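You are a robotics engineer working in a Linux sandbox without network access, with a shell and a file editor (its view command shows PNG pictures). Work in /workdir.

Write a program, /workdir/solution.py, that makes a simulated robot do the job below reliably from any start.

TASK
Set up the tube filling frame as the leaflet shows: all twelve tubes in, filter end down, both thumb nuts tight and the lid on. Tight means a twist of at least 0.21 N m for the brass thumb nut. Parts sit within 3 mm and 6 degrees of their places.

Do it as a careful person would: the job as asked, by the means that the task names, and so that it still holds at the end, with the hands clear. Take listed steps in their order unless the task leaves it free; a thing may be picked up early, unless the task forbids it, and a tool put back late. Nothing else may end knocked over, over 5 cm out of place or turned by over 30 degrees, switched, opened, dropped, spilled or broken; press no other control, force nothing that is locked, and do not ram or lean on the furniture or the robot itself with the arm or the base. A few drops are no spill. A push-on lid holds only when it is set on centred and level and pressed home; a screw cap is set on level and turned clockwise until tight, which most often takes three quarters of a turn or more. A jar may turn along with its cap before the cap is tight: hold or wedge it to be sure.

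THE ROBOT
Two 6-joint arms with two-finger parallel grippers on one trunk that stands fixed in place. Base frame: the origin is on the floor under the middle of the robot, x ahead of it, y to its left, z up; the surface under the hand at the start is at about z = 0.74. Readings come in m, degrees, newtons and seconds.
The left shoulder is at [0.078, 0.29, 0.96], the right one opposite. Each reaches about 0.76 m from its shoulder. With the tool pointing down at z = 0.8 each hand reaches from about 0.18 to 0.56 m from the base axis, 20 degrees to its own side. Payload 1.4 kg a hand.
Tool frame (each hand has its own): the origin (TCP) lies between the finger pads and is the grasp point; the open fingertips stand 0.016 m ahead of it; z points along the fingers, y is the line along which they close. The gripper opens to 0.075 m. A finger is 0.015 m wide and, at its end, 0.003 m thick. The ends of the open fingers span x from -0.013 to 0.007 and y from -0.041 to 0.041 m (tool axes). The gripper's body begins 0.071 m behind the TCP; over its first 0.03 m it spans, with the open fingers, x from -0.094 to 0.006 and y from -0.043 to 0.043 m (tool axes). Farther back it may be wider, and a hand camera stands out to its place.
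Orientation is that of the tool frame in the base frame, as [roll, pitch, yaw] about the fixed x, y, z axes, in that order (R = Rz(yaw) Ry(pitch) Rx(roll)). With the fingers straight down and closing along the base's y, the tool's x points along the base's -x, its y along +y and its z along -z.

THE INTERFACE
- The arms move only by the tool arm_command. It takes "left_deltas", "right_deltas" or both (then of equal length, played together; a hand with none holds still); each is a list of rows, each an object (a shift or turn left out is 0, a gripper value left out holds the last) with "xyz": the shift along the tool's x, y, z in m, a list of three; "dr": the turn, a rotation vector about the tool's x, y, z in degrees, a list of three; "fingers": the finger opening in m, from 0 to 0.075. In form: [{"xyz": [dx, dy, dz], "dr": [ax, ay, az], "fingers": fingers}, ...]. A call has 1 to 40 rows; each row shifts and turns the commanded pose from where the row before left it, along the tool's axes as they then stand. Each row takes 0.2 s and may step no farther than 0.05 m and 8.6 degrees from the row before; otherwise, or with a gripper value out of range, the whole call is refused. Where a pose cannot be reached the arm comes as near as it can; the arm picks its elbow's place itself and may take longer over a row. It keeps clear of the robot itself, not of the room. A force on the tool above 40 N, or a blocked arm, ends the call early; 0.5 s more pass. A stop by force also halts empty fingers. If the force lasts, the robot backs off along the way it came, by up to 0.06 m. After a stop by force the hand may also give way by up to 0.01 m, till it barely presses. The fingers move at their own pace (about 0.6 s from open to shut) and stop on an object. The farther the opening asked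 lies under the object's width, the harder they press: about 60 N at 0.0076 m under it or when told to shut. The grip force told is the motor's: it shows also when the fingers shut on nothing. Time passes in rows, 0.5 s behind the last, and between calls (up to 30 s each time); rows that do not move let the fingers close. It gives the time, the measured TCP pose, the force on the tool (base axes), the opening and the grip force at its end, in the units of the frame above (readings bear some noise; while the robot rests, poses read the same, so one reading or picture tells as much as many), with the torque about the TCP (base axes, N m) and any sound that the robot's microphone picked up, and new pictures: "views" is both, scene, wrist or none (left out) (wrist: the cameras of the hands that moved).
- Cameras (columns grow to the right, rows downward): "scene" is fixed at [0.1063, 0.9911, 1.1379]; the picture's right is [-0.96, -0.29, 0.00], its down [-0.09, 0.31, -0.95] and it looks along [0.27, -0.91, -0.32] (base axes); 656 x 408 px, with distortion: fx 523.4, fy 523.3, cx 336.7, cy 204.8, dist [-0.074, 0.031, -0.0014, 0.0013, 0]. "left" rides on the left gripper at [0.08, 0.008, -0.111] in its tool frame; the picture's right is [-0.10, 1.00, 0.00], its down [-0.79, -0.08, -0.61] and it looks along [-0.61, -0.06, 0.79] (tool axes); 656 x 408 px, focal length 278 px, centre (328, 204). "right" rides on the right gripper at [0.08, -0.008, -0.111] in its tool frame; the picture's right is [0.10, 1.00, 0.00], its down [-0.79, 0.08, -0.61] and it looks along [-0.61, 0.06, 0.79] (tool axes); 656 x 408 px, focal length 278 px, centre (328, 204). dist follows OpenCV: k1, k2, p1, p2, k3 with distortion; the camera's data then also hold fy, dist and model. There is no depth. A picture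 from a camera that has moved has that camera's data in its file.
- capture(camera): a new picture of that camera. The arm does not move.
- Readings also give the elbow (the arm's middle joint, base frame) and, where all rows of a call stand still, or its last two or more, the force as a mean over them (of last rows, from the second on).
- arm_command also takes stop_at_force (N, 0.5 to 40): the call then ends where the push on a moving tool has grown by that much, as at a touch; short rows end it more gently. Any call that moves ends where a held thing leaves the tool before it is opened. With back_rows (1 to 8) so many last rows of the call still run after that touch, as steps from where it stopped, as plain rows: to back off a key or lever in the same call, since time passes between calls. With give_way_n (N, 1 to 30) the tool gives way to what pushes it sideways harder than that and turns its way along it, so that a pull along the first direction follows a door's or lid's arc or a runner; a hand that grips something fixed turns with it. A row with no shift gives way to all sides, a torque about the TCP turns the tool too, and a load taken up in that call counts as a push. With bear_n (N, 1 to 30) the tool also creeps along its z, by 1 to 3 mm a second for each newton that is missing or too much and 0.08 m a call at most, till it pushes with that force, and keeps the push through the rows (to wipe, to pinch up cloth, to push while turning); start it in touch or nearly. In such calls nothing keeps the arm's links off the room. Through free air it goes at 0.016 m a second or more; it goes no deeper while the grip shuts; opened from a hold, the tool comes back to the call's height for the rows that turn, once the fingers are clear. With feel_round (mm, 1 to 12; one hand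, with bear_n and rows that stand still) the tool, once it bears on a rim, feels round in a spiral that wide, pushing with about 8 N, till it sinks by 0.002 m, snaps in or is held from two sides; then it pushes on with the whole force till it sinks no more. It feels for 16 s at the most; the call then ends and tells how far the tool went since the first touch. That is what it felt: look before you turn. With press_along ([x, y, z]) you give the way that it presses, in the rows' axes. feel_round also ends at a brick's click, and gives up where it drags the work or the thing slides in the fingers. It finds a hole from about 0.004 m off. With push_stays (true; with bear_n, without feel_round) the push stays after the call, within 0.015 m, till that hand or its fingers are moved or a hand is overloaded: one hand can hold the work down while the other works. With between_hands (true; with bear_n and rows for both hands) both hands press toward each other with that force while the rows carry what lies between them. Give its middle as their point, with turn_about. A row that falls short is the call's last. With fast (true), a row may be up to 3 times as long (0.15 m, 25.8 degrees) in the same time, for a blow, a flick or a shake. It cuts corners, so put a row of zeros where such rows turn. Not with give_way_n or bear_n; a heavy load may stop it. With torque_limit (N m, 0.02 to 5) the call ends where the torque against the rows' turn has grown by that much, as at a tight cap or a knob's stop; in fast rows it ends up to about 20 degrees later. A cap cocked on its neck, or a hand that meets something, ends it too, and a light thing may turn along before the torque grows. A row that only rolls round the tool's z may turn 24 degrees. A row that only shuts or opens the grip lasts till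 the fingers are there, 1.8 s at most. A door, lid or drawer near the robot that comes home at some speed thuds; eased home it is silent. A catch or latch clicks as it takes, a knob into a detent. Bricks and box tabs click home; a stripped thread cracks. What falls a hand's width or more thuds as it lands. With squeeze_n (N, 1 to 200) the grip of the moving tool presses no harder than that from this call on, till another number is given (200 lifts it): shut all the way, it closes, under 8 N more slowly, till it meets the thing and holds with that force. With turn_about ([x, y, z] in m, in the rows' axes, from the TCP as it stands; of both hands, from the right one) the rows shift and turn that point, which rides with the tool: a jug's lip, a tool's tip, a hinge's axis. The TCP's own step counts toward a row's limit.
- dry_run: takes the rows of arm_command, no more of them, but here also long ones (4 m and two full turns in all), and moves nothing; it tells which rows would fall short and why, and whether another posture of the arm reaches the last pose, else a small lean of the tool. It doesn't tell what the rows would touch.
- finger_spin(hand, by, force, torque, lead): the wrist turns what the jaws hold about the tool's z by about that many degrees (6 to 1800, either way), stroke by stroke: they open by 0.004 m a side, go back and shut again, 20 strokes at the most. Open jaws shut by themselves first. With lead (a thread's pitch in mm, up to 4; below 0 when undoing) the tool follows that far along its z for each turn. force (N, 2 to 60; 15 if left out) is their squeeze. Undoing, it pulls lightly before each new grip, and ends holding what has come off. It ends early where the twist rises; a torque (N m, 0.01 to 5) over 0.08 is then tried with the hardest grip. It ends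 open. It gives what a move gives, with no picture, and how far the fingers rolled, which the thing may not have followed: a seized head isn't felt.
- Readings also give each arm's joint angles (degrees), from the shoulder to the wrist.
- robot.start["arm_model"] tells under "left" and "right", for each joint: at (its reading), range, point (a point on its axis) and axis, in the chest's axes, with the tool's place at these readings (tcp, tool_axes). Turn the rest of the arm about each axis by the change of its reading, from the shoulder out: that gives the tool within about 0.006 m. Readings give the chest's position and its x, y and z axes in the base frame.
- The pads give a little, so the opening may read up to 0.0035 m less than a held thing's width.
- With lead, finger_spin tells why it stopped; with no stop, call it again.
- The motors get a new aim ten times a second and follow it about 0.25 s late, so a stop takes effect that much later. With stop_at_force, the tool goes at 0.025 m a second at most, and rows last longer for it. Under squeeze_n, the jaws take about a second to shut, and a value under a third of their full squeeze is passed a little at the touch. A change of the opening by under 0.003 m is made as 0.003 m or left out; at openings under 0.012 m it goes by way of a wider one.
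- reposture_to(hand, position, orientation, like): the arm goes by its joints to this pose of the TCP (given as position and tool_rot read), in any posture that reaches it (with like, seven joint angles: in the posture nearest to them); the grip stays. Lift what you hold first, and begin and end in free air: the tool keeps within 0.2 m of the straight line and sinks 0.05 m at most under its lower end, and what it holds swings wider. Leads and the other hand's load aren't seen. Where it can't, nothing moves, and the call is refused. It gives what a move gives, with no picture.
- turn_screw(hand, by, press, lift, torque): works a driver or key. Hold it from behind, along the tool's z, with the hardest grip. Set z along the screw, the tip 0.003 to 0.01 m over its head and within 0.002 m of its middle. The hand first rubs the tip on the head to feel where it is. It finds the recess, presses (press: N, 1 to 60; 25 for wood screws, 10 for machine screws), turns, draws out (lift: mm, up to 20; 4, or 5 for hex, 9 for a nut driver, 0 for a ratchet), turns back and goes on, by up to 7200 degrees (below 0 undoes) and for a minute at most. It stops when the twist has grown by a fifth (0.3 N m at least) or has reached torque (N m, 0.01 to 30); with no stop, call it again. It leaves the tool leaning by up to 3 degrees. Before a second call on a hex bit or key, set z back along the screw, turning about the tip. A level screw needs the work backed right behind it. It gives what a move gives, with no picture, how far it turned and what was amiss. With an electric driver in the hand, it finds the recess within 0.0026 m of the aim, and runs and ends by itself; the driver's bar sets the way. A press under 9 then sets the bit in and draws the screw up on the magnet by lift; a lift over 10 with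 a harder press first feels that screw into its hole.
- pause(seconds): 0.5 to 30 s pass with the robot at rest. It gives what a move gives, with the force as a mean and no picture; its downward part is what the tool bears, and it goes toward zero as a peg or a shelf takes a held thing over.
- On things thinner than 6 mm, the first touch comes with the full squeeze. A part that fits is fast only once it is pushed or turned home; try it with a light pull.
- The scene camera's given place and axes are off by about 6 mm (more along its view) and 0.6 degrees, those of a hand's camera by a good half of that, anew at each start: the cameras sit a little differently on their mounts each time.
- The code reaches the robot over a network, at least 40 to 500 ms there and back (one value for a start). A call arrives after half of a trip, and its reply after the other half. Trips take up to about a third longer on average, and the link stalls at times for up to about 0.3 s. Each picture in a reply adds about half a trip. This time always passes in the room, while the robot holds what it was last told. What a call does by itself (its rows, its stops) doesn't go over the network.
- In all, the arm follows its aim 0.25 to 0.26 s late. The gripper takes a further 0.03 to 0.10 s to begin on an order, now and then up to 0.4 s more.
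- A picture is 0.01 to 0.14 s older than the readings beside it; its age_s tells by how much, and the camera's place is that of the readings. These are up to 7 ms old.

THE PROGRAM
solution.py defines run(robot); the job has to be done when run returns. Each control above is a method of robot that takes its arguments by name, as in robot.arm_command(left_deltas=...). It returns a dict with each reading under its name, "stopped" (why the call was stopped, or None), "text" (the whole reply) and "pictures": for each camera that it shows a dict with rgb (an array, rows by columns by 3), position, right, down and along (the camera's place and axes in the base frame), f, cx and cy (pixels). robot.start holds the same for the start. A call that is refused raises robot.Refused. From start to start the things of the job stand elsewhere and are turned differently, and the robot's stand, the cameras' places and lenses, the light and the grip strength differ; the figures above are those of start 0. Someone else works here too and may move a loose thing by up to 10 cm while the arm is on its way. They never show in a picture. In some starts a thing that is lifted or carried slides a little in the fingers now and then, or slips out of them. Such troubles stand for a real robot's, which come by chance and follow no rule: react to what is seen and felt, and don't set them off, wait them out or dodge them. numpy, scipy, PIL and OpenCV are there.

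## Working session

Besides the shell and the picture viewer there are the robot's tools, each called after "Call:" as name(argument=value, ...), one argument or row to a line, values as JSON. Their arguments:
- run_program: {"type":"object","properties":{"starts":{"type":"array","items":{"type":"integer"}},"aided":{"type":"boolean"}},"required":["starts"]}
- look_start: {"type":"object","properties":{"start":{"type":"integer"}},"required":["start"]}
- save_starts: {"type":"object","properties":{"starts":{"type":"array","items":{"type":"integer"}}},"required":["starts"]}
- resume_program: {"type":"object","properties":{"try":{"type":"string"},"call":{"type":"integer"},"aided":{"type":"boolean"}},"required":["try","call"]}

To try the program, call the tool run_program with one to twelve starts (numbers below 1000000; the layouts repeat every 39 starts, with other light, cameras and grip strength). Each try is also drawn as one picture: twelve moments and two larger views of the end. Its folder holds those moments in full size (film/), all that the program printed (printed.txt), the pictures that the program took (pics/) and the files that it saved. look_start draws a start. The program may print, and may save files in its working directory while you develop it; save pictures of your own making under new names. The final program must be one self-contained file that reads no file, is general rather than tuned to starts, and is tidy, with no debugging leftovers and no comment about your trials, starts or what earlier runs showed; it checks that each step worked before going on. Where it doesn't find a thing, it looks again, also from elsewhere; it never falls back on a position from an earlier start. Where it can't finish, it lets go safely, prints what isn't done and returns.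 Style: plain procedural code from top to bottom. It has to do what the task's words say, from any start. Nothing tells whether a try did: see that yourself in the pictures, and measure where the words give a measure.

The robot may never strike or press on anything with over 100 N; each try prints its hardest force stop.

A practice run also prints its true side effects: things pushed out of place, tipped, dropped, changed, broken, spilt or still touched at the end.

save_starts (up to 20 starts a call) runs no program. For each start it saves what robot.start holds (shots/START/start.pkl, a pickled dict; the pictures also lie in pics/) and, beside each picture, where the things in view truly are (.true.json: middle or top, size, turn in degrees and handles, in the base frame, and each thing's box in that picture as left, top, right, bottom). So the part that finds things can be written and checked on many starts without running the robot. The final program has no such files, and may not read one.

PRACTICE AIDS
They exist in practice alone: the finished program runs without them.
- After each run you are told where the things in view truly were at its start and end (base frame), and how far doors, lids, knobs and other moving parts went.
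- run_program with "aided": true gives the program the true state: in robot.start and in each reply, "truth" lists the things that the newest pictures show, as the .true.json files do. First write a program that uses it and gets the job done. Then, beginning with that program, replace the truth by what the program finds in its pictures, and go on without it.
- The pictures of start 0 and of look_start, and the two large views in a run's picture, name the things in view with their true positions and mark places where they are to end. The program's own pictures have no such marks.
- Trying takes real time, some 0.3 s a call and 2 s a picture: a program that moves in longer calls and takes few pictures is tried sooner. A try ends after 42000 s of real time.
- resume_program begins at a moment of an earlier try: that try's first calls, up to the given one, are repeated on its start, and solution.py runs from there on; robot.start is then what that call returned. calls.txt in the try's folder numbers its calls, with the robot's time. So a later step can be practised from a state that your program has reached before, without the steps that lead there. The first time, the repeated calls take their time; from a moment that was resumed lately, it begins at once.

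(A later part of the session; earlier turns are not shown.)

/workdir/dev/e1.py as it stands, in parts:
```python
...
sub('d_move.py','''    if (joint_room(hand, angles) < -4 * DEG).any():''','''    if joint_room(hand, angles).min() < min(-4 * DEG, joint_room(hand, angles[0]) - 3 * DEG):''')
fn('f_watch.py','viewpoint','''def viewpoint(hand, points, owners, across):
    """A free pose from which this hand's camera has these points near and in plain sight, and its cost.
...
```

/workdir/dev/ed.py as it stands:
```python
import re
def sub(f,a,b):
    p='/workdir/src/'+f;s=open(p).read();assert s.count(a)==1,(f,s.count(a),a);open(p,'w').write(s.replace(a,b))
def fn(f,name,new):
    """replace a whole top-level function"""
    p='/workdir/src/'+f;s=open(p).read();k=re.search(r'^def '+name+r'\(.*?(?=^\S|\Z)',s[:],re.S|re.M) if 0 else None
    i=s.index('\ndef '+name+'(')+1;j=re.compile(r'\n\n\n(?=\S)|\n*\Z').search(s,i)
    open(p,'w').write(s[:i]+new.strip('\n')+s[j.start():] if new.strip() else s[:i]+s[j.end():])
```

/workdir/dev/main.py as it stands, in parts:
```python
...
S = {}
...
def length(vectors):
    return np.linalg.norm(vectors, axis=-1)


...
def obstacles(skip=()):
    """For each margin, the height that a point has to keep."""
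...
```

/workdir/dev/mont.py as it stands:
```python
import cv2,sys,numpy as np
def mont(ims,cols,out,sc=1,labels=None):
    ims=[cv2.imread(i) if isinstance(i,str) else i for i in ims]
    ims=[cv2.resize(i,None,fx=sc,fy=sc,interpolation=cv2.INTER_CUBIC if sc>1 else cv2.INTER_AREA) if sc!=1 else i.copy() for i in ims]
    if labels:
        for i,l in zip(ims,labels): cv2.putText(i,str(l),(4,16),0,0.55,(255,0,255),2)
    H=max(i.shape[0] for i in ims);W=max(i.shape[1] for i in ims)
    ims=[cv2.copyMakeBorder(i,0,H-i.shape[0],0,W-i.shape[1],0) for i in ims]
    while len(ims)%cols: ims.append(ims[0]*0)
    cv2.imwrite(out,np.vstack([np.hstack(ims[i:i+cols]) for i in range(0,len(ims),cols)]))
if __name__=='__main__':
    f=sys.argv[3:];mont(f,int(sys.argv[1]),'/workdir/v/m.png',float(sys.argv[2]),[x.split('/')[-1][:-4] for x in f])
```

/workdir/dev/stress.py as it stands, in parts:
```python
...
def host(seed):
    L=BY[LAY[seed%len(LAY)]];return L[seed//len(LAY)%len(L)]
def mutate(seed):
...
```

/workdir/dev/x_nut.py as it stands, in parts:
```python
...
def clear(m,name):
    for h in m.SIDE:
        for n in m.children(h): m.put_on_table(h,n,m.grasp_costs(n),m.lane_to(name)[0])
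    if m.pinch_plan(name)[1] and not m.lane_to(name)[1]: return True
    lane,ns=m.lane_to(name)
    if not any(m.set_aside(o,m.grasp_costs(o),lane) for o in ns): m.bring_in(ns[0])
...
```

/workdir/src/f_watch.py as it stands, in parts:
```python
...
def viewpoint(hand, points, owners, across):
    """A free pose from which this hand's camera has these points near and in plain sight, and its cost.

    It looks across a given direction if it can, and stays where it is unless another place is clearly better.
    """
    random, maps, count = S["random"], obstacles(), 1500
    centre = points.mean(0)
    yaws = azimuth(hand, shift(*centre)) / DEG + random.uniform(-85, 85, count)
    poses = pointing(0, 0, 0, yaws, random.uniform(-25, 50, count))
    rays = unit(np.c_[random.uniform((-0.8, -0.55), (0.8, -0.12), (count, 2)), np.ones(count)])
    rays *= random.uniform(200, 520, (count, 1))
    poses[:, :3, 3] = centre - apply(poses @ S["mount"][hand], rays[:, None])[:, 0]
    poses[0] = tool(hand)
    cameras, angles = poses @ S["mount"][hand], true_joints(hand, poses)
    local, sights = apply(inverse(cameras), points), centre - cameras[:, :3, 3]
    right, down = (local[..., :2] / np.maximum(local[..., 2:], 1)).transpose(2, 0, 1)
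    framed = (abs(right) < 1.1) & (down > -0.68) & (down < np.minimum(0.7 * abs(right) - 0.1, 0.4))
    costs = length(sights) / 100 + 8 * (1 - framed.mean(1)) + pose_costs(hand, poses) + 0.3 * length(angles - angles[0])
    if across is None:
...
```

```bash
cd /workdir/dev; export PYTHONPATH=.:$PYTHONPATH; timeout 570 python3 stress.py 60-80 > st_c.txt 2>&1; cat st_a.txt st_b.txt st_c.txt| grep -c . ; grep -h "FAIL\|RETRY" st_a.txt st_b.txt st_c.txt | cut -c1-330; cat st_a.txt | sed 's/ [lr]:pad.*//' | cut -c1-170
```

```text
80
35:350L38+lid82 30s 297M 539c stage:lblock stage:rnut 2 tow:base168 tow:base240 tow:base192 st4.4 tow:pad144 l:pad(drop17) l:block(drop23) l:sleeve 1 l:sleeve 2 tow:tray216 tow:tray216 l:tray l:nut 1 stage:rnut 2 RETRY(no place to look from) l:nut 2 l40 l40 stage:rlid l:lid
71:350L38+block64 26s 291M 511c stage:lblock stage:rnut 2 tow:base168 tow:base240 tow:base216 st4.1 tow:pad168 l:pad(drop17) l:block(drop5) l:sleeve 1 l:sleeve 2 tow:tray216 l:tray l:nut 1 RETRY(no place to look from) l:nut 2 l40 l40 stage:rlid l:lid
0:195L0+pad77 15s 255M 393c tow:base96 st2.3 tow:pad48
1:196L1 15s 277M 388c tow:base96 st2.1 tow:pad120
2:197L2+nut 146 12s 277M 372c st4.7
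3:237L3+pad59 25s 293M 433c stage:rlid stage:lsleeve 1 tow:base192 st2.8 stage:lblock tow:pad216
4:355L4 33s 293M 499c tow:base168 tow:base120 tow:base120 tow:base24 tow:base72 tow:base72 st3.1 tow:pad144 tow:pad192
5:200L5 15s 293M 412c tow:base120 st3.8 tow:pad144
6:201L6+nut 172 21s 293M 431c stage:rlid tow:base168 st5.3 tow:pad168 tow:pad96
7:241L7+sleeve 143 26s 295M 456c tow:base48 stage:rnut 1 tow:base96 st8.1 stage:lblock tow:pad216
8:203L8 15s 295M 403c tow:base120 st6.0 tow:pad96
9:204L9+base99 20s 295M 406c stage:llid tow:base192 tow:base168 st2.2
10:244L10+base43 21s 295M 442c stage:rsleeve 2 tow:base216 st2.8 tow:pad168
11:206L11 22s 295M 440c stage:lpad tow:base120 tow:base72 tow:base24 st3.0
12:208L13 19s 295M 415c tow:base72 st4.3 tow:pad96
13:248L14 24s 295M 455c stage:rnut 1 tow:base120 tow:base120 st2.6 tow:pad192 tow:pad216
14:210L15 17s 295M 399c tow:base48 st2.3 tow:pad216
15:250L16 18s 295M 400c tow:base144 st4.9 stage:lpad
16:212L17 25s 295M 416c tow:base168 st4.9 tow:pad24 tow:pad72 tow:pad120
17:213L18 22s 295M 411c stage:rnut 1 stage:lnut 2 tow:base216 tow:base72 st2.6
18:331L19+nut 240 16s 295M 404c tow:base96 st3.6 tow:pad48
19:761L20+nut 268 32s 295M 529c stage:lblock stage:rnut 1 stage:rsleeve 2 tow:base192 tow:base168 tow:base72 tow:base96 st3.4 tow:pad192
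20:333L21 21s 295M 410c stage:rsleeve 2 tow:base192 st2.4 tow:pad144
21:256L22 29s 297M 487c stage:rnut 2 stage:rsleeve 2 tow:base216 tow:base96 tow:base48 st7.4 stage:lblock tow:pad240
22:335L23+lid47 12s 297M 374c st4.7
23:336L24 21s 297M 424c stage:rsleeve 1 stage:lsleeve 2 tow:base240 st2.1 tow:pad168
24:337L25 36s 297M 508c stage:rlid stage:rnut 1 stage:lsleeve 2 tow:base192 tow:base240 tow:base96 st3.1 stage:lblock tow:pad240
25:338L26+base45 21s 297M 456c stage:lsleeve 2 tow:base96 tow:base120 tow:base216 st2.3 tow:pad240
26:339L27+nut 196 26s 297M 474c stage:rlid stage:rnut 2 tow:base240 tow:base144 st4.2 tow:pad216 tow:pad240
27:340L28 22s 297M 426c tow:base24 tow:base168 st3.5 tow:pad120
28:342L30+nut 276 23s 297M 431c stage:rnut 1 stage:rsleeve 1 tow:base192 st3.3 tow:pad72 stage:lpad
29:343L31 26s 297M 460c stage:rlid stage:rsleeve 1 tow:base240 stage:rnut 1 tow:base240 st8.7 stage:lblock tow:pad216
30:344L32 19s 297M 426c stage:rlid tow:base216 tow:base144 st4.6 tow:pad216
31:345L33 21s 297M 445c stage:lsleeve 1 tow:base240 tow:base120 st2.9 tow:pad216
32:268L34 21s 297M 423c tow:base96 tow:base96 st2.1 tow:pad96
33:270L36 30s 297M 468c stage:rsleeve 2 tow:base48 tow:base144 st8.2 tow:pad240 stage:rpad
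34:349L37 37s 297M 479c stage:rnut 1 tow:base120 tow:base120 tow:base96 st7.1 stage:lblock tow:pad72 tow:pad192
35:350L38+lid82 30s 297M 539c stage:lblock stage:rnut 2 tow:base168 tow:base240 tow:base192 st4.4 tow:pad144
36:195L0 14s 297M 376c tow:base96 st2.2
37:274L1 16s 297M 397c tow:base96 st2.1 tow:pad96
38:314L2+lid57 24s 297M 420c stage:rnut 1 tow:base72 st1.5 tow:pad72 tow:pad192
```

```bash
cd /workdir/dev; export PYTHONPATH=.:$PYTHONPATH; cat > t105.py <<'EOF'
import sys,stress,sim
from dbg import *
vp=m.viewpoint;R=[]
def viewpoint(hand,points,owners,across):
    r=vp(hand,points,owners,across)
    if across is not None and points.mean(0)[2]>100:
        more=[vp(hand,points,owners,across) for _ in range(5)]
        R.append(f"{owners[-1]}:{hand[0]}:"+','.join('-' if c==np.inf else f'{c:.0f}' for c,_ in [r]+more)+(f"@{m.length(points.mean(0)-(r[1]@m.S['mount'][hand])[:3,3]):.0f}" if r[1] is not None else ''))
    return r
m.viewpoint=viewpoint
for s in map(int,sys.argv[1:]):
    R.clear();sim.dry(stress.host(s),0,lambda:stress.mutate(s));print(' '.join(R))
EOF
python3 t105.py 35 | cut -c1-1500
```

```text
35:350L38+lid82 32s 262M 532c stage:lblock stage:rnut 2 tow:base168 tow:base240 tow:base192 st4.4 tow:pad144 l:pad(drop17) l:block(drop23) l:sleeve 1 l:sleeve 2 tow:tray216 tow:tray216 l:tray l:nut 1 stage:rnut 2 l:nut 2 l40 l40 stage:rlid l:lid
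pad:r:5,5,5,5,5,5@432 pad:r:4,4,4,4,4,4@432 block:r:5,5,6,5,6,5@365 block:r:3,3,3,3,3,3@365 sleeve 1:r:4,5,5,5,4,5@338 sleeve 1:r:3,3,3,3,3,3@338 sleeve 2:r:8,8,8,-,-,7@465 sleeve 2:r:7,7,7,7,7,7@465 tray:r:9,9,9,9,9,10@442 tray:r:8,8,8,8,8,8@442 nut 1:r:4,5,4,4,5,4@323 nut 1:r:3,3,3,3,3,3@323 nut 2:r:7,7,7,-,7,7@467 nut 2:r:6,6,6,6,6,6@467 lid:r:10,9,10,9,9,9@494 lid:r:9,9,9,9,9,9@494
```

```bash
cd /workdir/dev; export PYTHONPATH=.:$PYTHONPATH; cat > /tmp/e7.py <<'EOF'
from ed import *
sub('f_watch.py','obstacles(), 1500','obstacles(), 2200')
sub('f_watch.py','random.uniform(200, 520, (count, 1))','random.uniform(200, 620, (count, 1))')
EOF
python3 /tmp/e7.py; python3 -c "import build"; python3 t105.py 35 | cut -c1-1500; cp wrapper.py ../solution.py; cat ../solution.py; python3 -c "print([s%39 for s in (1065,1078,1091,1083,1086,1055,1090,1057,1073,1060,1075,1084)])"; df -h /workdir | tail -1
```

```text
35:350L38+lid82 34s 265M 533c stage:lblock stage:rnut 2 tow:base168 tow:base240 tow:base192 st4.4 tow:pad144 l:pad(drop17) l:block(drop23) l:sleeve 1 l:sleeve 2 tow:tray216 tow:tray216 l:tray l:nut 1 stage:rnut 2 l:nut 2 l40 l40 stage:rlid l:lid
pad:r:5,5,5,5,4,5@354 pad:r:4,4,4,4,4,4@354 block:r:5,5,5,5,5,5@359 block:r:3,3,3,3,3,3@359 sleeve 1:r:5,5,4,5,4,5@336 sleeve 1:r:3,3,3,3,3,3@336 sleeve 2:r:7,7,9,8,8,8@506 sleeve 2:r:6,6,6,6,6,6@506 tray:r:9,9,9,9,9,9@345 tray:r:8,8,8,8,8,8@345 nut 1:r:4,4,4,5,5,4@374 nut 1:r:3,3,3,3,3,3@374 nut 2:r:7,8,7,6,7,8@466 nut 2:r:6,6,6,6,6,6@466 lid:r:9,10,10,10,9,10@356 lid:r:8,8,8,8,8,8@356
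import sys;sys.path.insert(0,'/workdir/dev')
import harness
def run(robot): harness.job(robot)
[12, 25, 38, 30, 33, 2, 37, 4, 20, 7, 22, 31]
/dev/vda        252G   30G   52G  37% /
```

Call:
run_program(
  starts=[1065,1078,1091,1083,1086,1055,1090,1057,1073,1060,1075,1084],
)

```text
start 1065: the program ran to its end; ended at 2036 s after 997 calls; force stops 0; side effects: none; picture: runs/055_start1065/film.png
truly, at the start (base frame, m): filling frame base middle [0.568, -0.079, 0.816], turned 3.0 degrees; red rubber pad middle [0.725, 0.27, 0.744], turned -89.0 degrees; white tube block middle [0.6, 0.227, 0.755], turned -101.0 degrees; cork-tipped tube middle [0.497, 0.296, 0.796], turned -98.0 degrees; cork-tipped tube middle [0.492, 0.264, 0.796], turned -98.0 degrees; cork-tipped tube middle [0.488, 0.233, 0.796], turned -98.0 degrees; cork-tipped tube middle [0.483, 0.201, 0.796], turned -98.0 degrees; cork-tipped tube middle [0.479, 0.169, 0.796], turned -98.0 degrees; cork-tipped tube middle [0.474, 0.138, 0.796], turned -98.0 degrees; cork-tipped tube middle [0.461, 0.301, 0.796], turned -98.0 degrees; cork-tipped tube middle [0.457, 0.27, 0.796], turned -98.0 degrees; cork-tipped tube middle [0.452, 0.238, 0.796], turned -98.0 degrees; cork-tipped tube middle [0.448, 0.206, 0.796], turned -98.0 degrees; cork-tipped tube middle [0.443, 0.174, 0.796], turned -98.0 degrees; cork-tipped tube middle [0.439, 0.143, 0.796], turned -98.0 degrees; black sleeve middle [0.403, 0.046, 0.775], turned 55.0 degrees
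truly, at the end (base frame, m): filling frame base middle [0.406, -0.069, 0.816], turned -87.0 degrees; red rubber pad middle [0.407, -0.069, 0.76], turned -87.0 degrees; white tube block middle [0.407, -0.069, 0.779], turned -87.0 degrees; cork-tipped tube middle [0.417, 0.002, 0.814], turned -162.0 degrees; cork-tipped tube middle [0.419, -0.026, 0.814], turned -165.0 degrees; cork-tipped tube middle [0.42, -0.054, 0.814], turned -146.0 degrees; cork-tipped tube middle [0.392, -0.055, 0.814], turned -102.0 degrees; cork-tipped tube middle [0.39, -0.027, 0.814], turned -147.0 degrees; cork-tipped tube middle [0.389, 0.001, 0.814], turned -162.0 degrees; cork-tipped tube middle [0.421, -0.082, 0.814], turned -132.0 degrees; cork-tipped tube middle [0.397, -0.139, 0.814], turned -148.0 degrees; cork-tipped tube middle [0.424, -0.138, 0.814], turned -132.0 degrees; cork-tipped tube middle [0.423, -0.11, 0.814], turned -147.0 degrees; cork-tipped tube middle [0.395, -0.111, 0.814], turned -162.0 degrees; cork-tipped tube middle [0.394, -0.083, 0.814], turned -132.0 degrees; black sleeve middle [0.4, 0.043, 0.829], turned 31.0 degrees
done to ['lid'] 997 calls 2036 s 109 cpu 0 retries 333 MB

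start 1078: the program ran to its end; ended at 2012 s after 900 calls; force stops 0; side effects: none; picture: runs/055_start1078/film.png
truly, at the start (base frame, m): filling frame base middle [0.579, 0.19, 0.816], turned 9.0 degrees; red rubber pad middle [0.704, 0.451, 0.744], turned 91.0 degrees; white tube block middle [0.604, 0.399, 0.755], turned -87.0 degrees; cork-tipped tube middle [0.483, 0.466, 0.796], turned -74.0 degrees; cork-tipped tube middle [0.492, 0.435, 0.796], turned -74.0 degrees; cork-tipped tube middle [0.501, 0.404, 0.796], turned -74.0 degrees; cork-tipped tube middle [0.509, 0.373, 0.796], turned -74.0 degrees; cork-tipped tube middle [0.518, 0.342, 0.796], turned -74.0 degrees; cork-tipped tube middle [0.527, 0.312, 0.796], turned -74.0 degrees; cork-tipped tube middle [0.449, 0.456, 0.796], turned -74.0 degrees; cork-tipped tube middle [0.457, 0.425, 0.796], turned -74.0 degrees; cork-tipped tube middle [0.466, 0.394, 0.796], turned -74.0 degrees; cork-tipped tube middle [0.475, 0.363, 0.796], turned -74.0 degrees; cork-tipped tube middle [0.483, 0.333, 0.796], turned -74.0 degrees; cork-tipped tube middle [0.492, 0.302, 0.796], turned -74.0 degrees; black sleeve middle [0.626, 0.097, 0.775], turned -79.0 degrees
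truly, at the end (base frame, m): filling frame base middle [0.41, 0.096, 0.816], turned 87.0 degrees; red rubber pad middle [0.41, 0.096, 0.76], turned -92.0 degrees; white tube block middle [0.41, 0.096, 0.779], turned 88.0 degrees; cork-tipped tube middle [0.397, 0.111, 0.814], turned -122.0 degrees; cork-tipped tube middle [0.396, 0.083, 0.814], turned -107.0 degrees; cork-tipped tube middle [0.426, 0.138, 0.814], turned -92.0 degrees; cork-tipped tube middle [0.427, 0.166, 0.814], turned -92.0 degrees; cork-tipped tube middle [0.398, 0.139, 0.814], turned -107.0 degrees; cork-tipped tube middle [0.399, 0.167, 0.814], turned -107.0 degrees; cork-tipped tube middle [0.424, 0.082, 0.814], turned -168.0 degrees; cork-tipped tube middle [0.423, 0.054, 0.814], turned -168.0 degrees; cork-tipped tube middle [0.394, 0.027, 0.814], turned -93.0 degrees; cork-tipped tube middle [0.394, 0.055, 0.814], turned 177.0 degrees; cork-tipped tube middle [0.425, 0.11, 0.814], turned -123.0 degrees; black sleeve middle [0.415, 0.208, 0.829], turned -41.0 degrees; black sleeve middle [0.405, -0.016, 0.829], turned 95.0 degrees
done to ['lid'] 900 calls 2012 s 109 cpu 0 retries 351 MB

start 1091: the program ran to its end; ended at 2353 s after 827 calls; force stops 0; side effects: none; picture: runs/055_start1091/film.png
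truly, at the start (base frame, m): filling frame base middle [0.564, -0.078, 0.816], turned 73.0 degrees; red rubber pad middle [0.71, 0.293, 0.744], turned -113.0 degrees; white tube block middle [0.533, 0.351, 0.755], turned -92.0 degrees; cork-tipped tube middle [0.418, 0.204, 0.796], turned -85.0 degrees; cork-tipped tube middle [0.421, 0.173, 0.796], turned -85.0 degrees; cork-tipped tube middle [0.424, 0.141, 0.796], turned -85.0 degrees; cork-tipped tube middle [0.427, 0.109, 0.796], turned -85.0 degrees; cork-tipped tube middle [0.43, 0.077, 0.796], turned -85.0 degrees; cork-tipped tube middle [0.433, 0.045, 0.796], turned -85.0 degrees; cork-tipped tube middle [0.383, 0.201, 0.796], turned -85.0 degrees; cork-tipped tube middle [0.386, 0.169, 0.796], turned -85.0 degrees; cork-tipped tube middle [0.389, 0.137, 0.796], turned -85.0 degrees; cork-tipped tube middle [0.392, 0.106, 0.796], turned -85.0 degrees; cork-tipped tube middle [0.395, 0.074, 0.796], turned -85.0 degrees; cork-tipped tube middle [0.398, 0.042, 0.796], turned -85.0 degrees; black sleeve middle [0.38, -0.06, 0.775], turned 42.0 degrees
truly, at the end (base frame, m): filling frame base middle [0.386, 0.414, 0.816], turned 106.0 degrees; red rubber pad middle [0.386, 0.414, 0.76], turned -74.0 degrees; white tube block middle [0.386, 0.414, 0.779], turned 106.0 degrees; cork-tipped tube middle [0.353, 0.477, 0.814], turned -63.0 degrees; cork-tipped tube middle [0.392, 0.343, 0.814], turned -63.0 degrees; cork-tipped tube middle [0.384, 0.37, 0.814], turned -74.0 degrees; cork-tipped tube middle [0.376, 0.397, 0.814], turned -44.0 degrees; cork-tipped tube middle [0.36, 0.45, 0.814], turned 17.0 degrees; cork-tipped tube middle [0.368, 0.424, 0.814], turned 1.0 degrees; black sleeve middle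 [0.355, 0.522, 0.829], turned 128.0 degrees; black sleeve middle [0.416, 0.307, 0.829], turned 88.0 degrees; funnel tray middle [0.386, 0.414, 0.877], turned 106.0 degrees; yellow lid middle [0.386, 0.414, 0.897], turned 106.0 degrees; brass thumb nut middle [0.355, 0.522, 0.889], turned 157.0 degrees; brass thumb nut middle [0.417, 0.307, 0.889], turned 23.0 degrees; wooden tube rack middle [0.394, 0.124, 0.755], turned -82.0 degrees
done to ['lid'] 827 calls 2352 s 102 cpu 3 retries 357 MB

start 1083: the program ran to its end; ended at 1882 s after 844 calls; force stops 0; side effects: none; picture: runs/055_start1083/film.png
truly, at the start (base frame, m): filling frame base middle [0.512, -0.001, 0.816], turned -100.0 degrees; red rubber pad middle [0.658, 0.271, 0.744], turned 78.0 degrees; white tube block middle [0.517, 0.343, 0.755], turned -103.0 degrees; cork-tipped tube middle [0.364, 0.344, 0.796], turned -80.0 degrees; cork-tipped tube middle [0.37, 0.313, 0.796], turned -80.0 degrees; cork-tipped tube middle [0.375, 0.281, 0.796], turned -80.0 degrees; cork-tipped tube middle [0.381, 0.25, 0.796], turned -80.0 degrees; cork-tipped tube middle [0.387, 0.218, 0.796], turned -80.0 degrees; cork-tipped tube middle [0.393, 0.187, 0.796], turned -80.0 degrees; cork-tipped tube middle [0.328, 0.337, 0.796], turned -80.0 degrees; cork-tipped tube middle [0.334, 0.306, 0.796], turned -80.0 degrees; cork-tipped tube middle [0.34, 0.275, 0.796], turned -80.0 degrees; cork-tipped tube middle [0.346, 0.243, 0.796], turned -80.0 degrees; cork-tipped tube middle [0.352, 0.212, 0.796], turned -80.0 degrees; cork-tipped tube middle [0.357, 0.18, 0.796], turned -80.0 degrees; black sleeve middle [0.354, 0.01, 0.775], turned 116.0 degrees
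truly, at the end (base frame, m): filling frame base middle [0.426, 0.051, 0.816], turned -146.0 degrees; red rubber pad middle [0.426, 0.051, 0.76], turned 34.0 degrees; white tube block middle [0.426, 0.051, 0.779], turned 34.0 degrees; cork-tipped tube middle [0.453, 0.086, 0.814], turned -130.0 degrees; cork-tipped tube middle [0.399, 0.016, 0.814], turned -70.0 degrees; cork-tipped tube middle [0.43, 0.071, 0.814], turned -146.0 degrees; cork-tipped tube middle [0.406, 0.055, 0.814], turned -131.0 degrees; cork-tipped tube middle [0.383, 0.039, 0.814], turned -146.0 degrees; cork-tipped tube middle [0.36, 0.024, 0.814], turned -116.0 degrees; cork-tipped tube middle [0.492, 0.079, 0.814], turned -116.0 degrees; cork-tipped tube middle [0.469, 0.063, 0.814], turned -116.0 degrees; cork-tipped tube middle [0.476, 0.102, 0.814], turned -148.0 degrees; cork-tipped tube middle [0.445, 0.047, 0.814], turned -71.0 degrees; cork-tipped tube middle [0.422, 0.032, 0.814], turned -73.0 degrees; cork-tipped tube middle [0.376, 0.001, 0.814], turned -56.0 degrees; black sleeve middle [0.333, -0.012, 0.829], turned 108.0 degrees
done to ['lid'] 844 calls 1882 s 93 cpu 2 retries 330 MB

start 1086: the program ran to its end; ended at 1887 s after 867 calls; force stops 0; side effects: none; picture: runs/055_start1086/film.png
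truly, at the start (base frame, m): filling frame base middle [0.579, 0.064, 0.816], turned -57.0 degrees; red rubber pad middle [0.707, 0.434, 0.744], turned 97.0 degrees; white tube block middle [0.548, 0.442, 0.755], turned 70.0 degrees; cork-tipped tube middle [0.378, 0.432, 0.796], turned -71.0 degrees; cork-tipped tube middle [0.388, 0.401, 0.796], turned -71.0 degrees; cork-tipped tube middle [0.399, 0.371, 0.796], turned -71.0 degrees; cork-tipped tube middle [0.409, 0.341, 0.796], turned -71.0 degrees; cork-tipped tube middle [0.42, 0.311, 0.796], turned -71.0 degrees; cork-tipped tube middle [0.43, 0.281, 0.796], turned -71.0 degrees; cork-tipped tube middle [0.344, 0.42, 0.796], turned -71.0 degrees; cork-tipped tube middle [0.354, 0.39, 0.796], turned -71.0 degrees; cork-tipped tube middle [0.365, 0.359, 0.796], turned -71.0 degrees; cork-tipped tube middle [0.375, 0.329, 0.796], turned -71.0 degrees; cork-tipped tube middle [0.386, 0.299, 0.796], turned -71.0 degrees; cork-tipped tube middle [0.396, 0.269, 0.796], turned -71.0 degrees; black sleeve middle [0.652, -0.127, 0.775], turned 71.0 degrees
truly, at the end (base frame, m): filling frame base middle [0.425, 0.08, 0.816], turned 16.0 degrees; red rubber pad middle [0.425, 0.08, 0.76], turned 16.0 degrees; white tube block middle [0.425, 0.079, 0.779], turned 16.0 degrees; cork-tipped tube middle [0.389, 0.054, 0.814], turned -89.0 degrees; cork-tipped tube middle [0.434, 0.096, 0.814], turned -155.0 degrees; cork-tipped tube middle [0.408, 0.089, 0.814], turned -149.0 degrees; cork-tipped tube middle [0.362, 0.046, 0.814], turned -104.0 degrees; cork-tipped tube middle [0.381, 0.082, 0.814], turned -149.0 degrees; cork-tipped tube middle [0.354, 0.074, 0.814], turned -119.0 degrees; cork-tipped tube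 middle [0.489, 0.112, 0.814], turned -149.0 degrees; cork-tipped tube middle [0.496, 0.085, 0.814], turned -121.0 degrees; cork-tipped tube middle [0.469, 0.078, 0.814], turned -90.0 degrees; cork-tipped tube middle [0.442, 0.07, 0.814], turned -90.0 degrees; cork-tipped tube middle [0.461, 0.105, 0.814], turned -73.0 degrees; cork-tipped tube middle [0.416, 0.062, 0.814], turned -14.0 degrees; black sleeve middle [0.533, 0.111, 0.829], turned 87.0 degrees
done to ['lid'] 867 calls 1887 s 85 cpu 0 retries 349 MB

start 1055: the program ran to its end; ended at 1802 s after 721 calls; force stops 0; side effects: none; picture: runs/055_start1055/film.png
truly, at the start (base frame, m): filling frame base middle [0.384, 0.164, 0.816], turned 88.0 degrees; red rubber pad middle [0.585, 0.437, 0.744], turned -89.0 degrees; white tube block middle [0.504, 0.476, 0.755], turned -90.0 degrees; cork-tipped tube middle [0.387, 0.512, 0.796], turned -113.0 degrees; cork-tipped tube middle [0.374, 0.483, 0.796], turned -113.0 degrees; cork-tipped tube middle [0.362, 0.454, 0.796], turned -113.0 degrees; cork-tipped tube middle [0.349, 0.424, 0.796], turned -113.0 degrees; cork-tipped tube middle [0.336, 0.395, 0.796], turned -113.0 degrees; cork-tipped tube middle [0.324, 0.365, 0.796], turned -113.0 degrees; cork-tipped tube middle [0.354, 0.527, 0.796], turned -113.0 degrees; cork-tipped tube middle [0.341, 0.497, 0.796], turned -113.0 degrees; cork-tipped tube middle [0.328, 0.468, 0.796], turned -113.0 degrees; cork-tipped tube middle [0.316, 0.439, 0.796], turned -113.0 degrees; cork-tipped tube middle [0.303, 0.409, 0.796], turned -113.0 degrees; cork-tipped tube middle [0.291, 0.38, 0.796], turned -113.0 degrees; black sleeve middle [0.433, -0.269, 0.775], turned -169.0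 degrees
truly, at the end (base frame, m): filling frame base middle [0.363, 0.079, 0.816], turned 84.0 degrees; red rubber pad middle [0.363, 0.079, 0.76], turned 84.0 degrees; white tube block middle [0.363, 0.079, 0.779], turned 84.0 degrees; cork-tipped tube middle [0.356, 0.151, 0.814], turned -141.0 degrees; cork-tipped tube middle [0.35, 0.095, 0.814], turned 175.0 degrees; cork-tipped tube middle [0.381, 0.12, 0.814], turned 144.0 degrees; cork-tipped tube middle [0.378, 0.092, 0.814], turned -140.0 degrees; cork-tipped tube middle [0.345, 0.039, 0.814], turned -110.0 degrees; cork-tipped tube middle [0.342, 0.011, 0.814], turned -111.0 degrees; cork-tipped tube middle [0.353, 0.123, 0.814], turned 175.0 degrees; cork-tipped tube middle [0.384, 0.148, 0.814], turned 99.0 degrees; cork-tipped tube middle [0.348, 0.067, 0.814], turned 175.0 degrees; cork-tipped tube middle [0.376, 0.064, 0.814], turned 160.0 degrees; cork-tipped tube middle [0.373, 0.036, 0.814], turned -125.0 degrees; cork-tipped tube middle [0.37, 0.009, 0.814], turned -126.0 degrees; black sleeve middle [0.374, 0.19, 0.829], turned -129.0 degrees
done to ['lid'] 721 calls 1802 s 80 cpu 0 retries 293 MB

start 1090: the program ran to its end; ended at 2169 s after 958 calls; force stops 0; side effects: none; picture: runs/055_start1090/film.png
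truly, at the start (base frame, m): filling frame base middle [0.583, -0.071, 0.816], turned -128.0 degrees; red rubber pad middle [0.761, 0.199, 0.744], turned -96.0 degrees; white tube block middle [0.603, 0.253, 0.755], turned -96.0 degrees; cork-tipped tube middle [0.456, 0.296, 0.796], turned -83.0 degrees; cork-tipped tube middle [0.46, 0.265, 0.796], turned -83.0 degrees; cork-tipped tube middle [0.464, 0.233, 0.796], turned -83.0 degrees; cork-tipped tube middle [0.467, 0.201, 0.796], turned -83.0 degrees; cork-tipped tube middle [0.471, 0.169, 0.796], turned -83.0 degrees; cork-tipped tube middle [0.475, 0.138, 0.796], turned -83.0 degrees; cork-tipped tube middle [0.42, 0.292, 0.796], turned -83.0 degrees; cork-tipped tube middle [0.424, 0.26, 0.796], turned -83.0 degrees; cork-tipped tube middle [0.428, 0.229, 0.796], turned -83.0 degrees; cork-tipped tube middle [0.432, 0.197, 0.796], turned -83.0 degrees; cork-tipped tube middle [0.436, 0.165, 0.796], turned -83.0 degrees; cork-tipped tube middle [0.439, 0.133, 0.796], turned -83.0 degrees; black sleeve middle [0.415, -0.4, 0.775], turned -19.0 degrees
truly, at the end (base frame, m): filling frame base middle [0.424, -0.059, 0.816], turned -85.0 degrees; red rubber pad middle [0.424, -0.059, 0.76], turned -85.0 degrees; white tube block middle [0.424, -0.059, 0.779], turned 95.0 degrees; cork-tipped tube middle [0.439, -0.071, 0.814], turned -131.0 degrees; cork-tipped tube middle [0.409, -0.046, 0.814], turned -176.0 degrees; cork-tipped tube middle [0.406, -0.018, 0.814], turned -159.0 degrees; cork-tipped tube middle [0.432, 0.012, 0.814], turned -145.0 degrees; cork-tipped tube middle [0.404, 0.009, 0.814], turned -145.0 degrees; cork-tipped tube middle [0.443, -0.127, 0.814], turned -115.0 degrees;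 cork-tipped tube middle [0.416, -0.13, 0.814], turned -146.0 degrees; cork-tipped tube middle [0.441, -0.1, 0.814], turned -131.0 degrees; cork-tipped tube middle [0.414, -0.102, 0.814], turned -160.0 degrees; cork-tipped tube middle [0.411, -0.074, 0.814], turned -156.0 degrees; cork-tipped tube middle [0.434, -0.016, 0.814], turned -160.0 degrees; black sleeve middle [0.434, -0.17, 0.829], turned 26.0 degrees; black sleeve middle [0.414, 0.053, 0.829], turned -97.0 degrees
done to ['lid'] 958 calls 2169 s 118 cpu 1 retries 368 MB

start 1057: the program ran to its end; ended at 1966 s after 880 calls; force stops 0; side effects: none; picture: runs/055_start1057/film.png
truly, at the start (base frame, m): filling frame base middle [0.636, 0.134, 0.816], turned 167.0 degrees; red rubber pad middle [0.728, 0.429, 0.744], turned -73.0 degrees; white tube block middle [0.612, 0.437, 0.755], turned -90.0 degrees; cork-tipped tube middle [0.526, 0.425, 0.796], turned -92.0 degrees; cork-tipped tube middle [0.525, 0.393, 0.796], turned -92.0 degrees; cork-tipped tube middle [0.523, 0.361, 0.796], turned -92.0 degrees; cork-tipped tube middle [0.522, 0.329, 0.796], turned -92.0 degrees; cork-tipped tube middle [0.521, 0.297, 0.796], turned -92.0 degrees; cork-tipped tube middle [0.52, 0.265, 0.796], turned -92.0 degrees; cork-tipped tube middle [0.49, 0.427, 0.796], turned -92.0 degrees; cork-tipped tube middle [0.489, 0.395, 0.796], turned -92.0 degrees; cork-tipped tube middle [0.487, 0.363, 0.796], turned -92.0 degrees; cork-tipped tube middle [0.486, 0.331, 0.796], turned -92.0 degrees; cork-tipped tube middle [0.485, 0.299, 0.796], turned -92.0 degrees; cork-tipped tube middle [0.484, 0.267, 0.796], turned -92.0 degrees; black sleeve middle [0.563, -0.025, 0.775], turned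 75.0 degrees
truly, at the end (base frame, m): filling frame base middle [0.408, 0.055, 0.816], turned 91.0 degrees; red rubber pad middle [0.408, 0.055, 0.76], turned -89.0 degrees; white tube block middle [0.407, 0.054, 0.779], turned 91.0 degrees; cork-tipped tube middle [0.392, 0.124, 0.814], turned -104.0 degrees; cork-tipped tube middle [0.392, 0.096, 0.814], turned -110.0 degrees; cork-tipped tube middle [0.42, 0.125, 0.814], turned -90.0 degrees; cork-tipped tube middle [0.393, 0.068, 0.814], turned -179.0 degrees; cork-tipped tube middle [0.421, 0.096, 0.814], turned -170.0 degrees; cork-tipped tube middle [0.394, 0.04, 0.814], turned -91.0 degrees; cork-tipped tube middle [0.394, 0.012, 0.814], turned -148.0 degrees; cork-tipped tube middle [0.395, -0.016, 0.814], turned -79.0 degrees; cork-tipped tube middle [0.422, 0.013, 0.814], turned -163.0 degrees; cork-tipped tube middle [0.423, -0.015, 0.814], turned -134.0 degrees; black sleeve middle [0.41, -0.058, 0.829], turned 65.0 degrees; black sleeve middle [0.405, 0.167, 0.829], turned 82.0 degrees; funnel tray middle [0.408, 0.055, 0.877], turned -89.0 degrees
done to ['lid'] 880 calls 1966 s 112 cpu 2 retries 367 MB

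start 1073: the program ran to its end; ended at 2098 s after 879 calls; force stops 0; side effects: none; picture: runs/055_start1073/film.png
truly, at the start (base frame, m): filling frame base middle [0.613, 0.108, 0.816], turned -174.0 degrees; red rubber pad middle [0.657, 0.412, 0.744], turned 106.0 degrees; white tube block middle [0.547, 0.213, 0.755], turned 179.0 degrees; cork-tipped tube middle [0.464, 0.492, 0.796], turned -76.0 degrees; cork-tipped tube middle [0.472, 0.461, 0.796], turned -76.0 degrees; cork-tipped tube middle [0.48, 0.43, 0.796], turned -76.0 degrees; cork-tipped tube middle [0.488, 0.399, 0.796], turned -76.0 degrees; cork-tipped tube middle [0.496, 0.368, 0.796], turned -76.0 degrees; cork-tipped tube middle [0.504, 0.337, 0.796], turned -76.0 degrees; cork-tipped tube middle [0.429, 0.483, 0.796], turned -76.0 degrees; cork-tipped tube middle [0.437, 0.452, 0.796], turned -76.0 degrees; cork-tipped tube middle [0.445, 0.421, 0.796], turned -76.0 degrees; cork-tipped tube middle [0.453, 0.39, 0.796], turned -76.0 degrees; cork-tipped tube middle [0.461, 0.359, 0.796], turned -76.0 degrees; cork-tipped tube middle [0.469, 0.328, 0.796], turned -76.0 degrees; black sleeve middle [0.419, 0.071, 0.775], turned -29.0 degrees
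truly, at the end (base frame, m): filling frame base middle [0.403, 0.073, 0.816], turned -91.0 degrees; red rubber pad middle [0.403, 0.073, 0.76], turned -91.0 degrees; white tube block middle [0.403, 0.074, 0.779], turned 89.0 degrees; cork-tipped tube middle [0.389, 0.144, 0.814], turned -120.0 degrees; cork-tipped tube middle [0.418, 0.144, 0.814], turned -166.0 degrees; cork-tipped tube middle [0.417, 0.115, 0.814], turned -166.0 degrees; cork-tipped tube middle [0.389, 0.06, 0.814], turned -112.0 degrees; cork-tipped tube middle [0.389, 0.088, 0.814], turned 169.0 degrees; cork-tipped tube middle [0.389, 0.116, 0.814], turned -106.0 degrees; cork-tipped tube middle [0.388, 0.004, 0.814], turned -91.0 degrees; cork-tipped tube middle [0.389, 0.032, 0.814], turned -166.0 degrees; black sleeve middle [0.404, 0.186, 0.829], turned -15.0 degrees; black sleeve middle [0.401, -0.039, 0.829], turned 145.0 degrees; funnel tray middle [0.403, 0.073, 0.877], turned -91.0 degrees; yellow lid middle [0.403, 0.072, 0.897], turned -91.0 degrees; brass thumb nut middle [0.402, -0.039, 0.889], turned 97.0 degrees
done to ['lid'] 879 calls 2098 s 102 cpu 0 retries 340 MB

start 1060: the program ran to its end; ended at 2086 s after 908 calls; force stops 0; side effects: none; picture: runs/055_start1060/film.png
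truly, at the start (base frame, m): filling frame base middle [0.555, -0.039, 0.816], turned -2.0 degrees; red rubber pad middle [0.698, 0.208, 0.744], turned 84.0 degrees; white tube block middle [0.546, 0.282, 0.755], turned -89.0 degrees; cork-tipped tube middle [0.418, 0.297, 0.796], turned -96.0 degrees; cork-tipped tube middle [0.415, 0.265, 0.796], turned -96.0 degrees; cork-tipped tube middle [0.411, 0.233, 0.796], turned -96.0 degrees; cork-tipped tube middle [0.408, 0.202, 0.796], turned -96.0 degrees; cork-tipped tube middle [0.405, 0.17, 0.796], turned -96.0 degrees; cork-tipped tube middle [0.401, 0.138, 0.796], turned -96.0 degrees; cork-tipped tube middle [0.382, 0.301, 0.796], turned -96.0 degrees; cork-tipped tube middle [0.379, 0.269, 0.796], turned -96.0 degrees; cork-tipped tube middle [0.376, 0.237, 0.796], turned -96.0 degrees; cork-tipped tube middle [0.372, 0.205, 0.796], turned -96.0 degrees; cork-tipped tube middle [0.369, 0.174, 0.796], turned -96.0 degrees; cork-tipped tube middle [0.365, 0.142, 0.796], turned -96.0 degrees; black sleeve middle [0.414, 0.065, 0.775], turned 148.0 degrees
truly, at the end (base frame, m): filling frame base middle [0.463, -0.054, 0.816], turned -19.0 degrees; red rubber pad middle [0.463, -0.055, 0.76], turned 161.0 degrees; white tube block middle [0.463, -0.054, 0.779], turned 161.0 degrees; cork-tipped tube middle [0.428, -0.027, 0.814], turned -139.0 degrees; cork-tipped tube middle [0.454, -0.036, 0.814], turned -109.0 degrees; cork-tipped tube middle [0.446, -0.062, 0.814], turned -124.0 degrees; cork-tipped tube middle [0.419, -0.053, 0.814], turned -125.0 degrees; cork-tipped tube middle [0.392, -0.045, 0.814], turned -134.0 degrees; cork-tipped tube middle [0.402, -0.018, 0.814], turned -94.0 degrees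; cork-tipped tube middle [0.498, -0.08, 0.814], turned -134.0 degrees; cork-tipped tube middle [0.524, -0.09, 0.814], turned -124.0 degrees; cork-tipped tube middle [0.534, -0.063, 0.814], turned -125.0 degrees; cork-tipped tube middle [0.508, -0.054, 0.814], turned -139.0 degrees; cork-tipped tube middle [0.472, -0.072, 0.814], turned -169.0 degrees; cork-tipped tube middle [0.481, -0.045, 0.814], turned -109.0 degrees; black sleeve middle [0.569, -0.091, 0.829], turned 152.0 degrees
done to ['lid'] 908 calls 2086 s 101 cpu 0 retries 325 MB

start 1075: the program ran to its end; ended at 2163 s after 991 calls; force stops 1, the hardest at 40 N; side effects: none; picture: runs/055_start1075/film.png
truly, at the start (base frame, m): filling frame base middle [0.525, 0.098, 0.816], turned 175.0 degrees; red rubber pad middle [0.749, 0.286, 0.744], turned -76.0 degrees; white tube block middle [0.616, 0.332, 0.755], turned -80.0 degrees; cork-tipped tube middle [0.5, 0.356, 0.796], turned -105.0 degrees; cork-tipped tube middle [0.492, 0.325, 0.796], turned -105.0 degrees; cork-tipped tube middle [0.484, 0.294, 0.796], turned -105.0 degrees; cork-tipped tube middle [0.475, 0.263, 0.796], turned -105.0 degrees; cork-tipped tube middle [0.467, 0.232, 0.796], turned -105.0 degrees; cork-tipped tube middle [0.459, 0.201, 0.796], turned -105.0 degrees; cork-tipped tube middle [0.465, 0.365, 0.796], turned -105.0 degrees; cork-tipped tube middle [0.457, 0.334, 0.796], turned -105.0 degrees; cork-tipped tube middle [0.449, 0.303, 0.796], turned -105.0 degrees; cork-tipped tube middle [0.441, 0.272, 0.796], turned -105.0 degrees; cork-tipped tube middle [0.433, 0.241, 0.796], turned -105.0 degrees; cork-tipped tube middle [0.424, 0.21, 0.796], turned -105.0 degrees; black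 sleeve middle [0.466, -0.06, 0.775], turned -36.0 degrees
truly, at the end (base frame, m): filling frame base middle [0.429, 0.01, 0.816], turned -102.0 degrees; red rubber pad middle [0.429, 0.009, 0.76], turned -102.0 degrees; white tube block middle [0.43, 0.009, 0.779], turned -102.0 degrees; cork-tipped tube middle [0.431, 0.081, 0.814], turned -117.0 degrees; cork-tipped tube middle [0.425, 0.053, 0.814], turned -118.0 degrees; cork-tipped tube middle [0.419, 0.026, 0.814], turned -102.0 degrees; cork-tipped tube middle [0.458, 0.075, 0.814], turned -103.0 degrees; cork-tipped tube middle [0.413, -0.001, 0.814], turned -133.0 degrees; cork-tipped tube middle [0.453, 0.047, 0.814], turned -118.0 degrees; cork-tipped tube middle [0.446, 0.02, 0.814], turned -132.0 degrees; cork-tipped tube middle [0.407, -0.028, 0.814], turned -118.0 degrees; cork-tipped tube middle [0.441, -0.007, 0.814], turned -132.0 degrees; cork-tipped tube middle [0.401, -0.056, 0.814], turned -117.0 degrees; cork-tipped tube middle [0.434, -0.035, 0.814], turned -132.0 degrees; cork-tipped tube middle [0.428, -0.062, 0.814], turned -132.0 degrees; black sleeve middle [0.453, 0.119, 0.829], turned -11.0 degrees
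done to ['lid'] 991 calls 2163 s 121 cpu 1 retries 366 MB

start 1084: the program ran to its end; ended at 2074 s after 928 calls; force stops 0; side effects: none; picture: runs/055_start1084/film.png
truly, at the start (base frame, m): filling frame base middle [0.588, 0.0, 0.816], turned 164.0 degrees; red rubber pad middle [0.758, 0.234, 0.744], turned -91.0 degrees; white tube block middle [0.639, 0.272, 0.755], turned -93.0 degrees; cork-tipped tube middle [0.549, 0.306, 0.796], turned -93.0 degrees; cork-tipped tube middle [0.548, 0.274, 0.796], turned -93.0 degrees; cork-tipped tube middle [0.546, 0.242, 0.796], turned -93.0 degrees; cork-tipped tube middle [0.545, 0.21, 0.796], turned -93.0 degrees; cork-tipped tube middle [0.543, 0.178, 0.796], turned -93.0 degrees; cork-tipped tube middle [0.542, 0.146, 0.796], turned -93.0 degrees; cork-tipped tube middle [0.513, 0.307, 0.796], turned -93.0 degrees; cork-tipped tube middle [0.512, 0.275, 0.796], turned -93.0 degrees; cork-tipped tube middle [0.51, 0.243, 0.796], turned -93.0 degrees; cork-tipped tube middle [0.509, 0.211, 0.796], turned -93.0 degrees; cork-tipped tube middle [0.507, 0.179, 0.796], turned -93.0 degrees; cork-tipped tube middle [0.506, 0.147, 0.796], turned -93.0 degrees; black sleeve middle [0.695, -0.293, 0.775], turned 73.0 degrees
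truly, at the end (base frame, m): filling frame base middle [0.445, -0.067, 0.816], turned 91.0 degrees; red rubber pad middle [0.445, -0.068, 0.76], turned -89.0 degrees; white tube block middle [0.445, -0.068, 0.779], turned -89.0 degrees; cork-tipped tube middle [0.457, -0.025, 0.814], turned -149.0 degrees; cork-tipped tube middle [0.458, -0.053, 0.814], turned -133.0 degrees; cork-tipped tube middle [0.43, -0.054, 0.814], turned -164.0 degrees; cork-tipped tube middle [0.457, 0.002, 0.814], turned -164.0 degrees; cork-tipped tube middle [0.43, -0.026, 0.814], turned -98.0 degrees; cork-tipped tube middle [0.429, 0.002, 0.814], turned -43.0 degrees; cork-tipped tube middle [0.433, -0.138, 0.814], turned -119.0 degrees; cork-tipped tube middle [0.46, -0.137, 0.814], turned -133.0 degrees; cork-tipped tube middle [0.459, -0.109, 0.814], turned -149.0 degrees; cork-tipped tube middle [0.432, -0.11, 0.814], turned -135.0 degrees; cork-tipped tube middle [0.459, -0.081, 0.814], turned -134.0 degrees; cork-tipped tube middle [0.431, -0.082, 0.814], turned -149.0 degrees; black sleeve middle [0.442, 0.044, 0.829], turned 110.0 degrees
done to ['lid'] 928 calls 2074 s 103 cpu 1 retries 384 MB
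```

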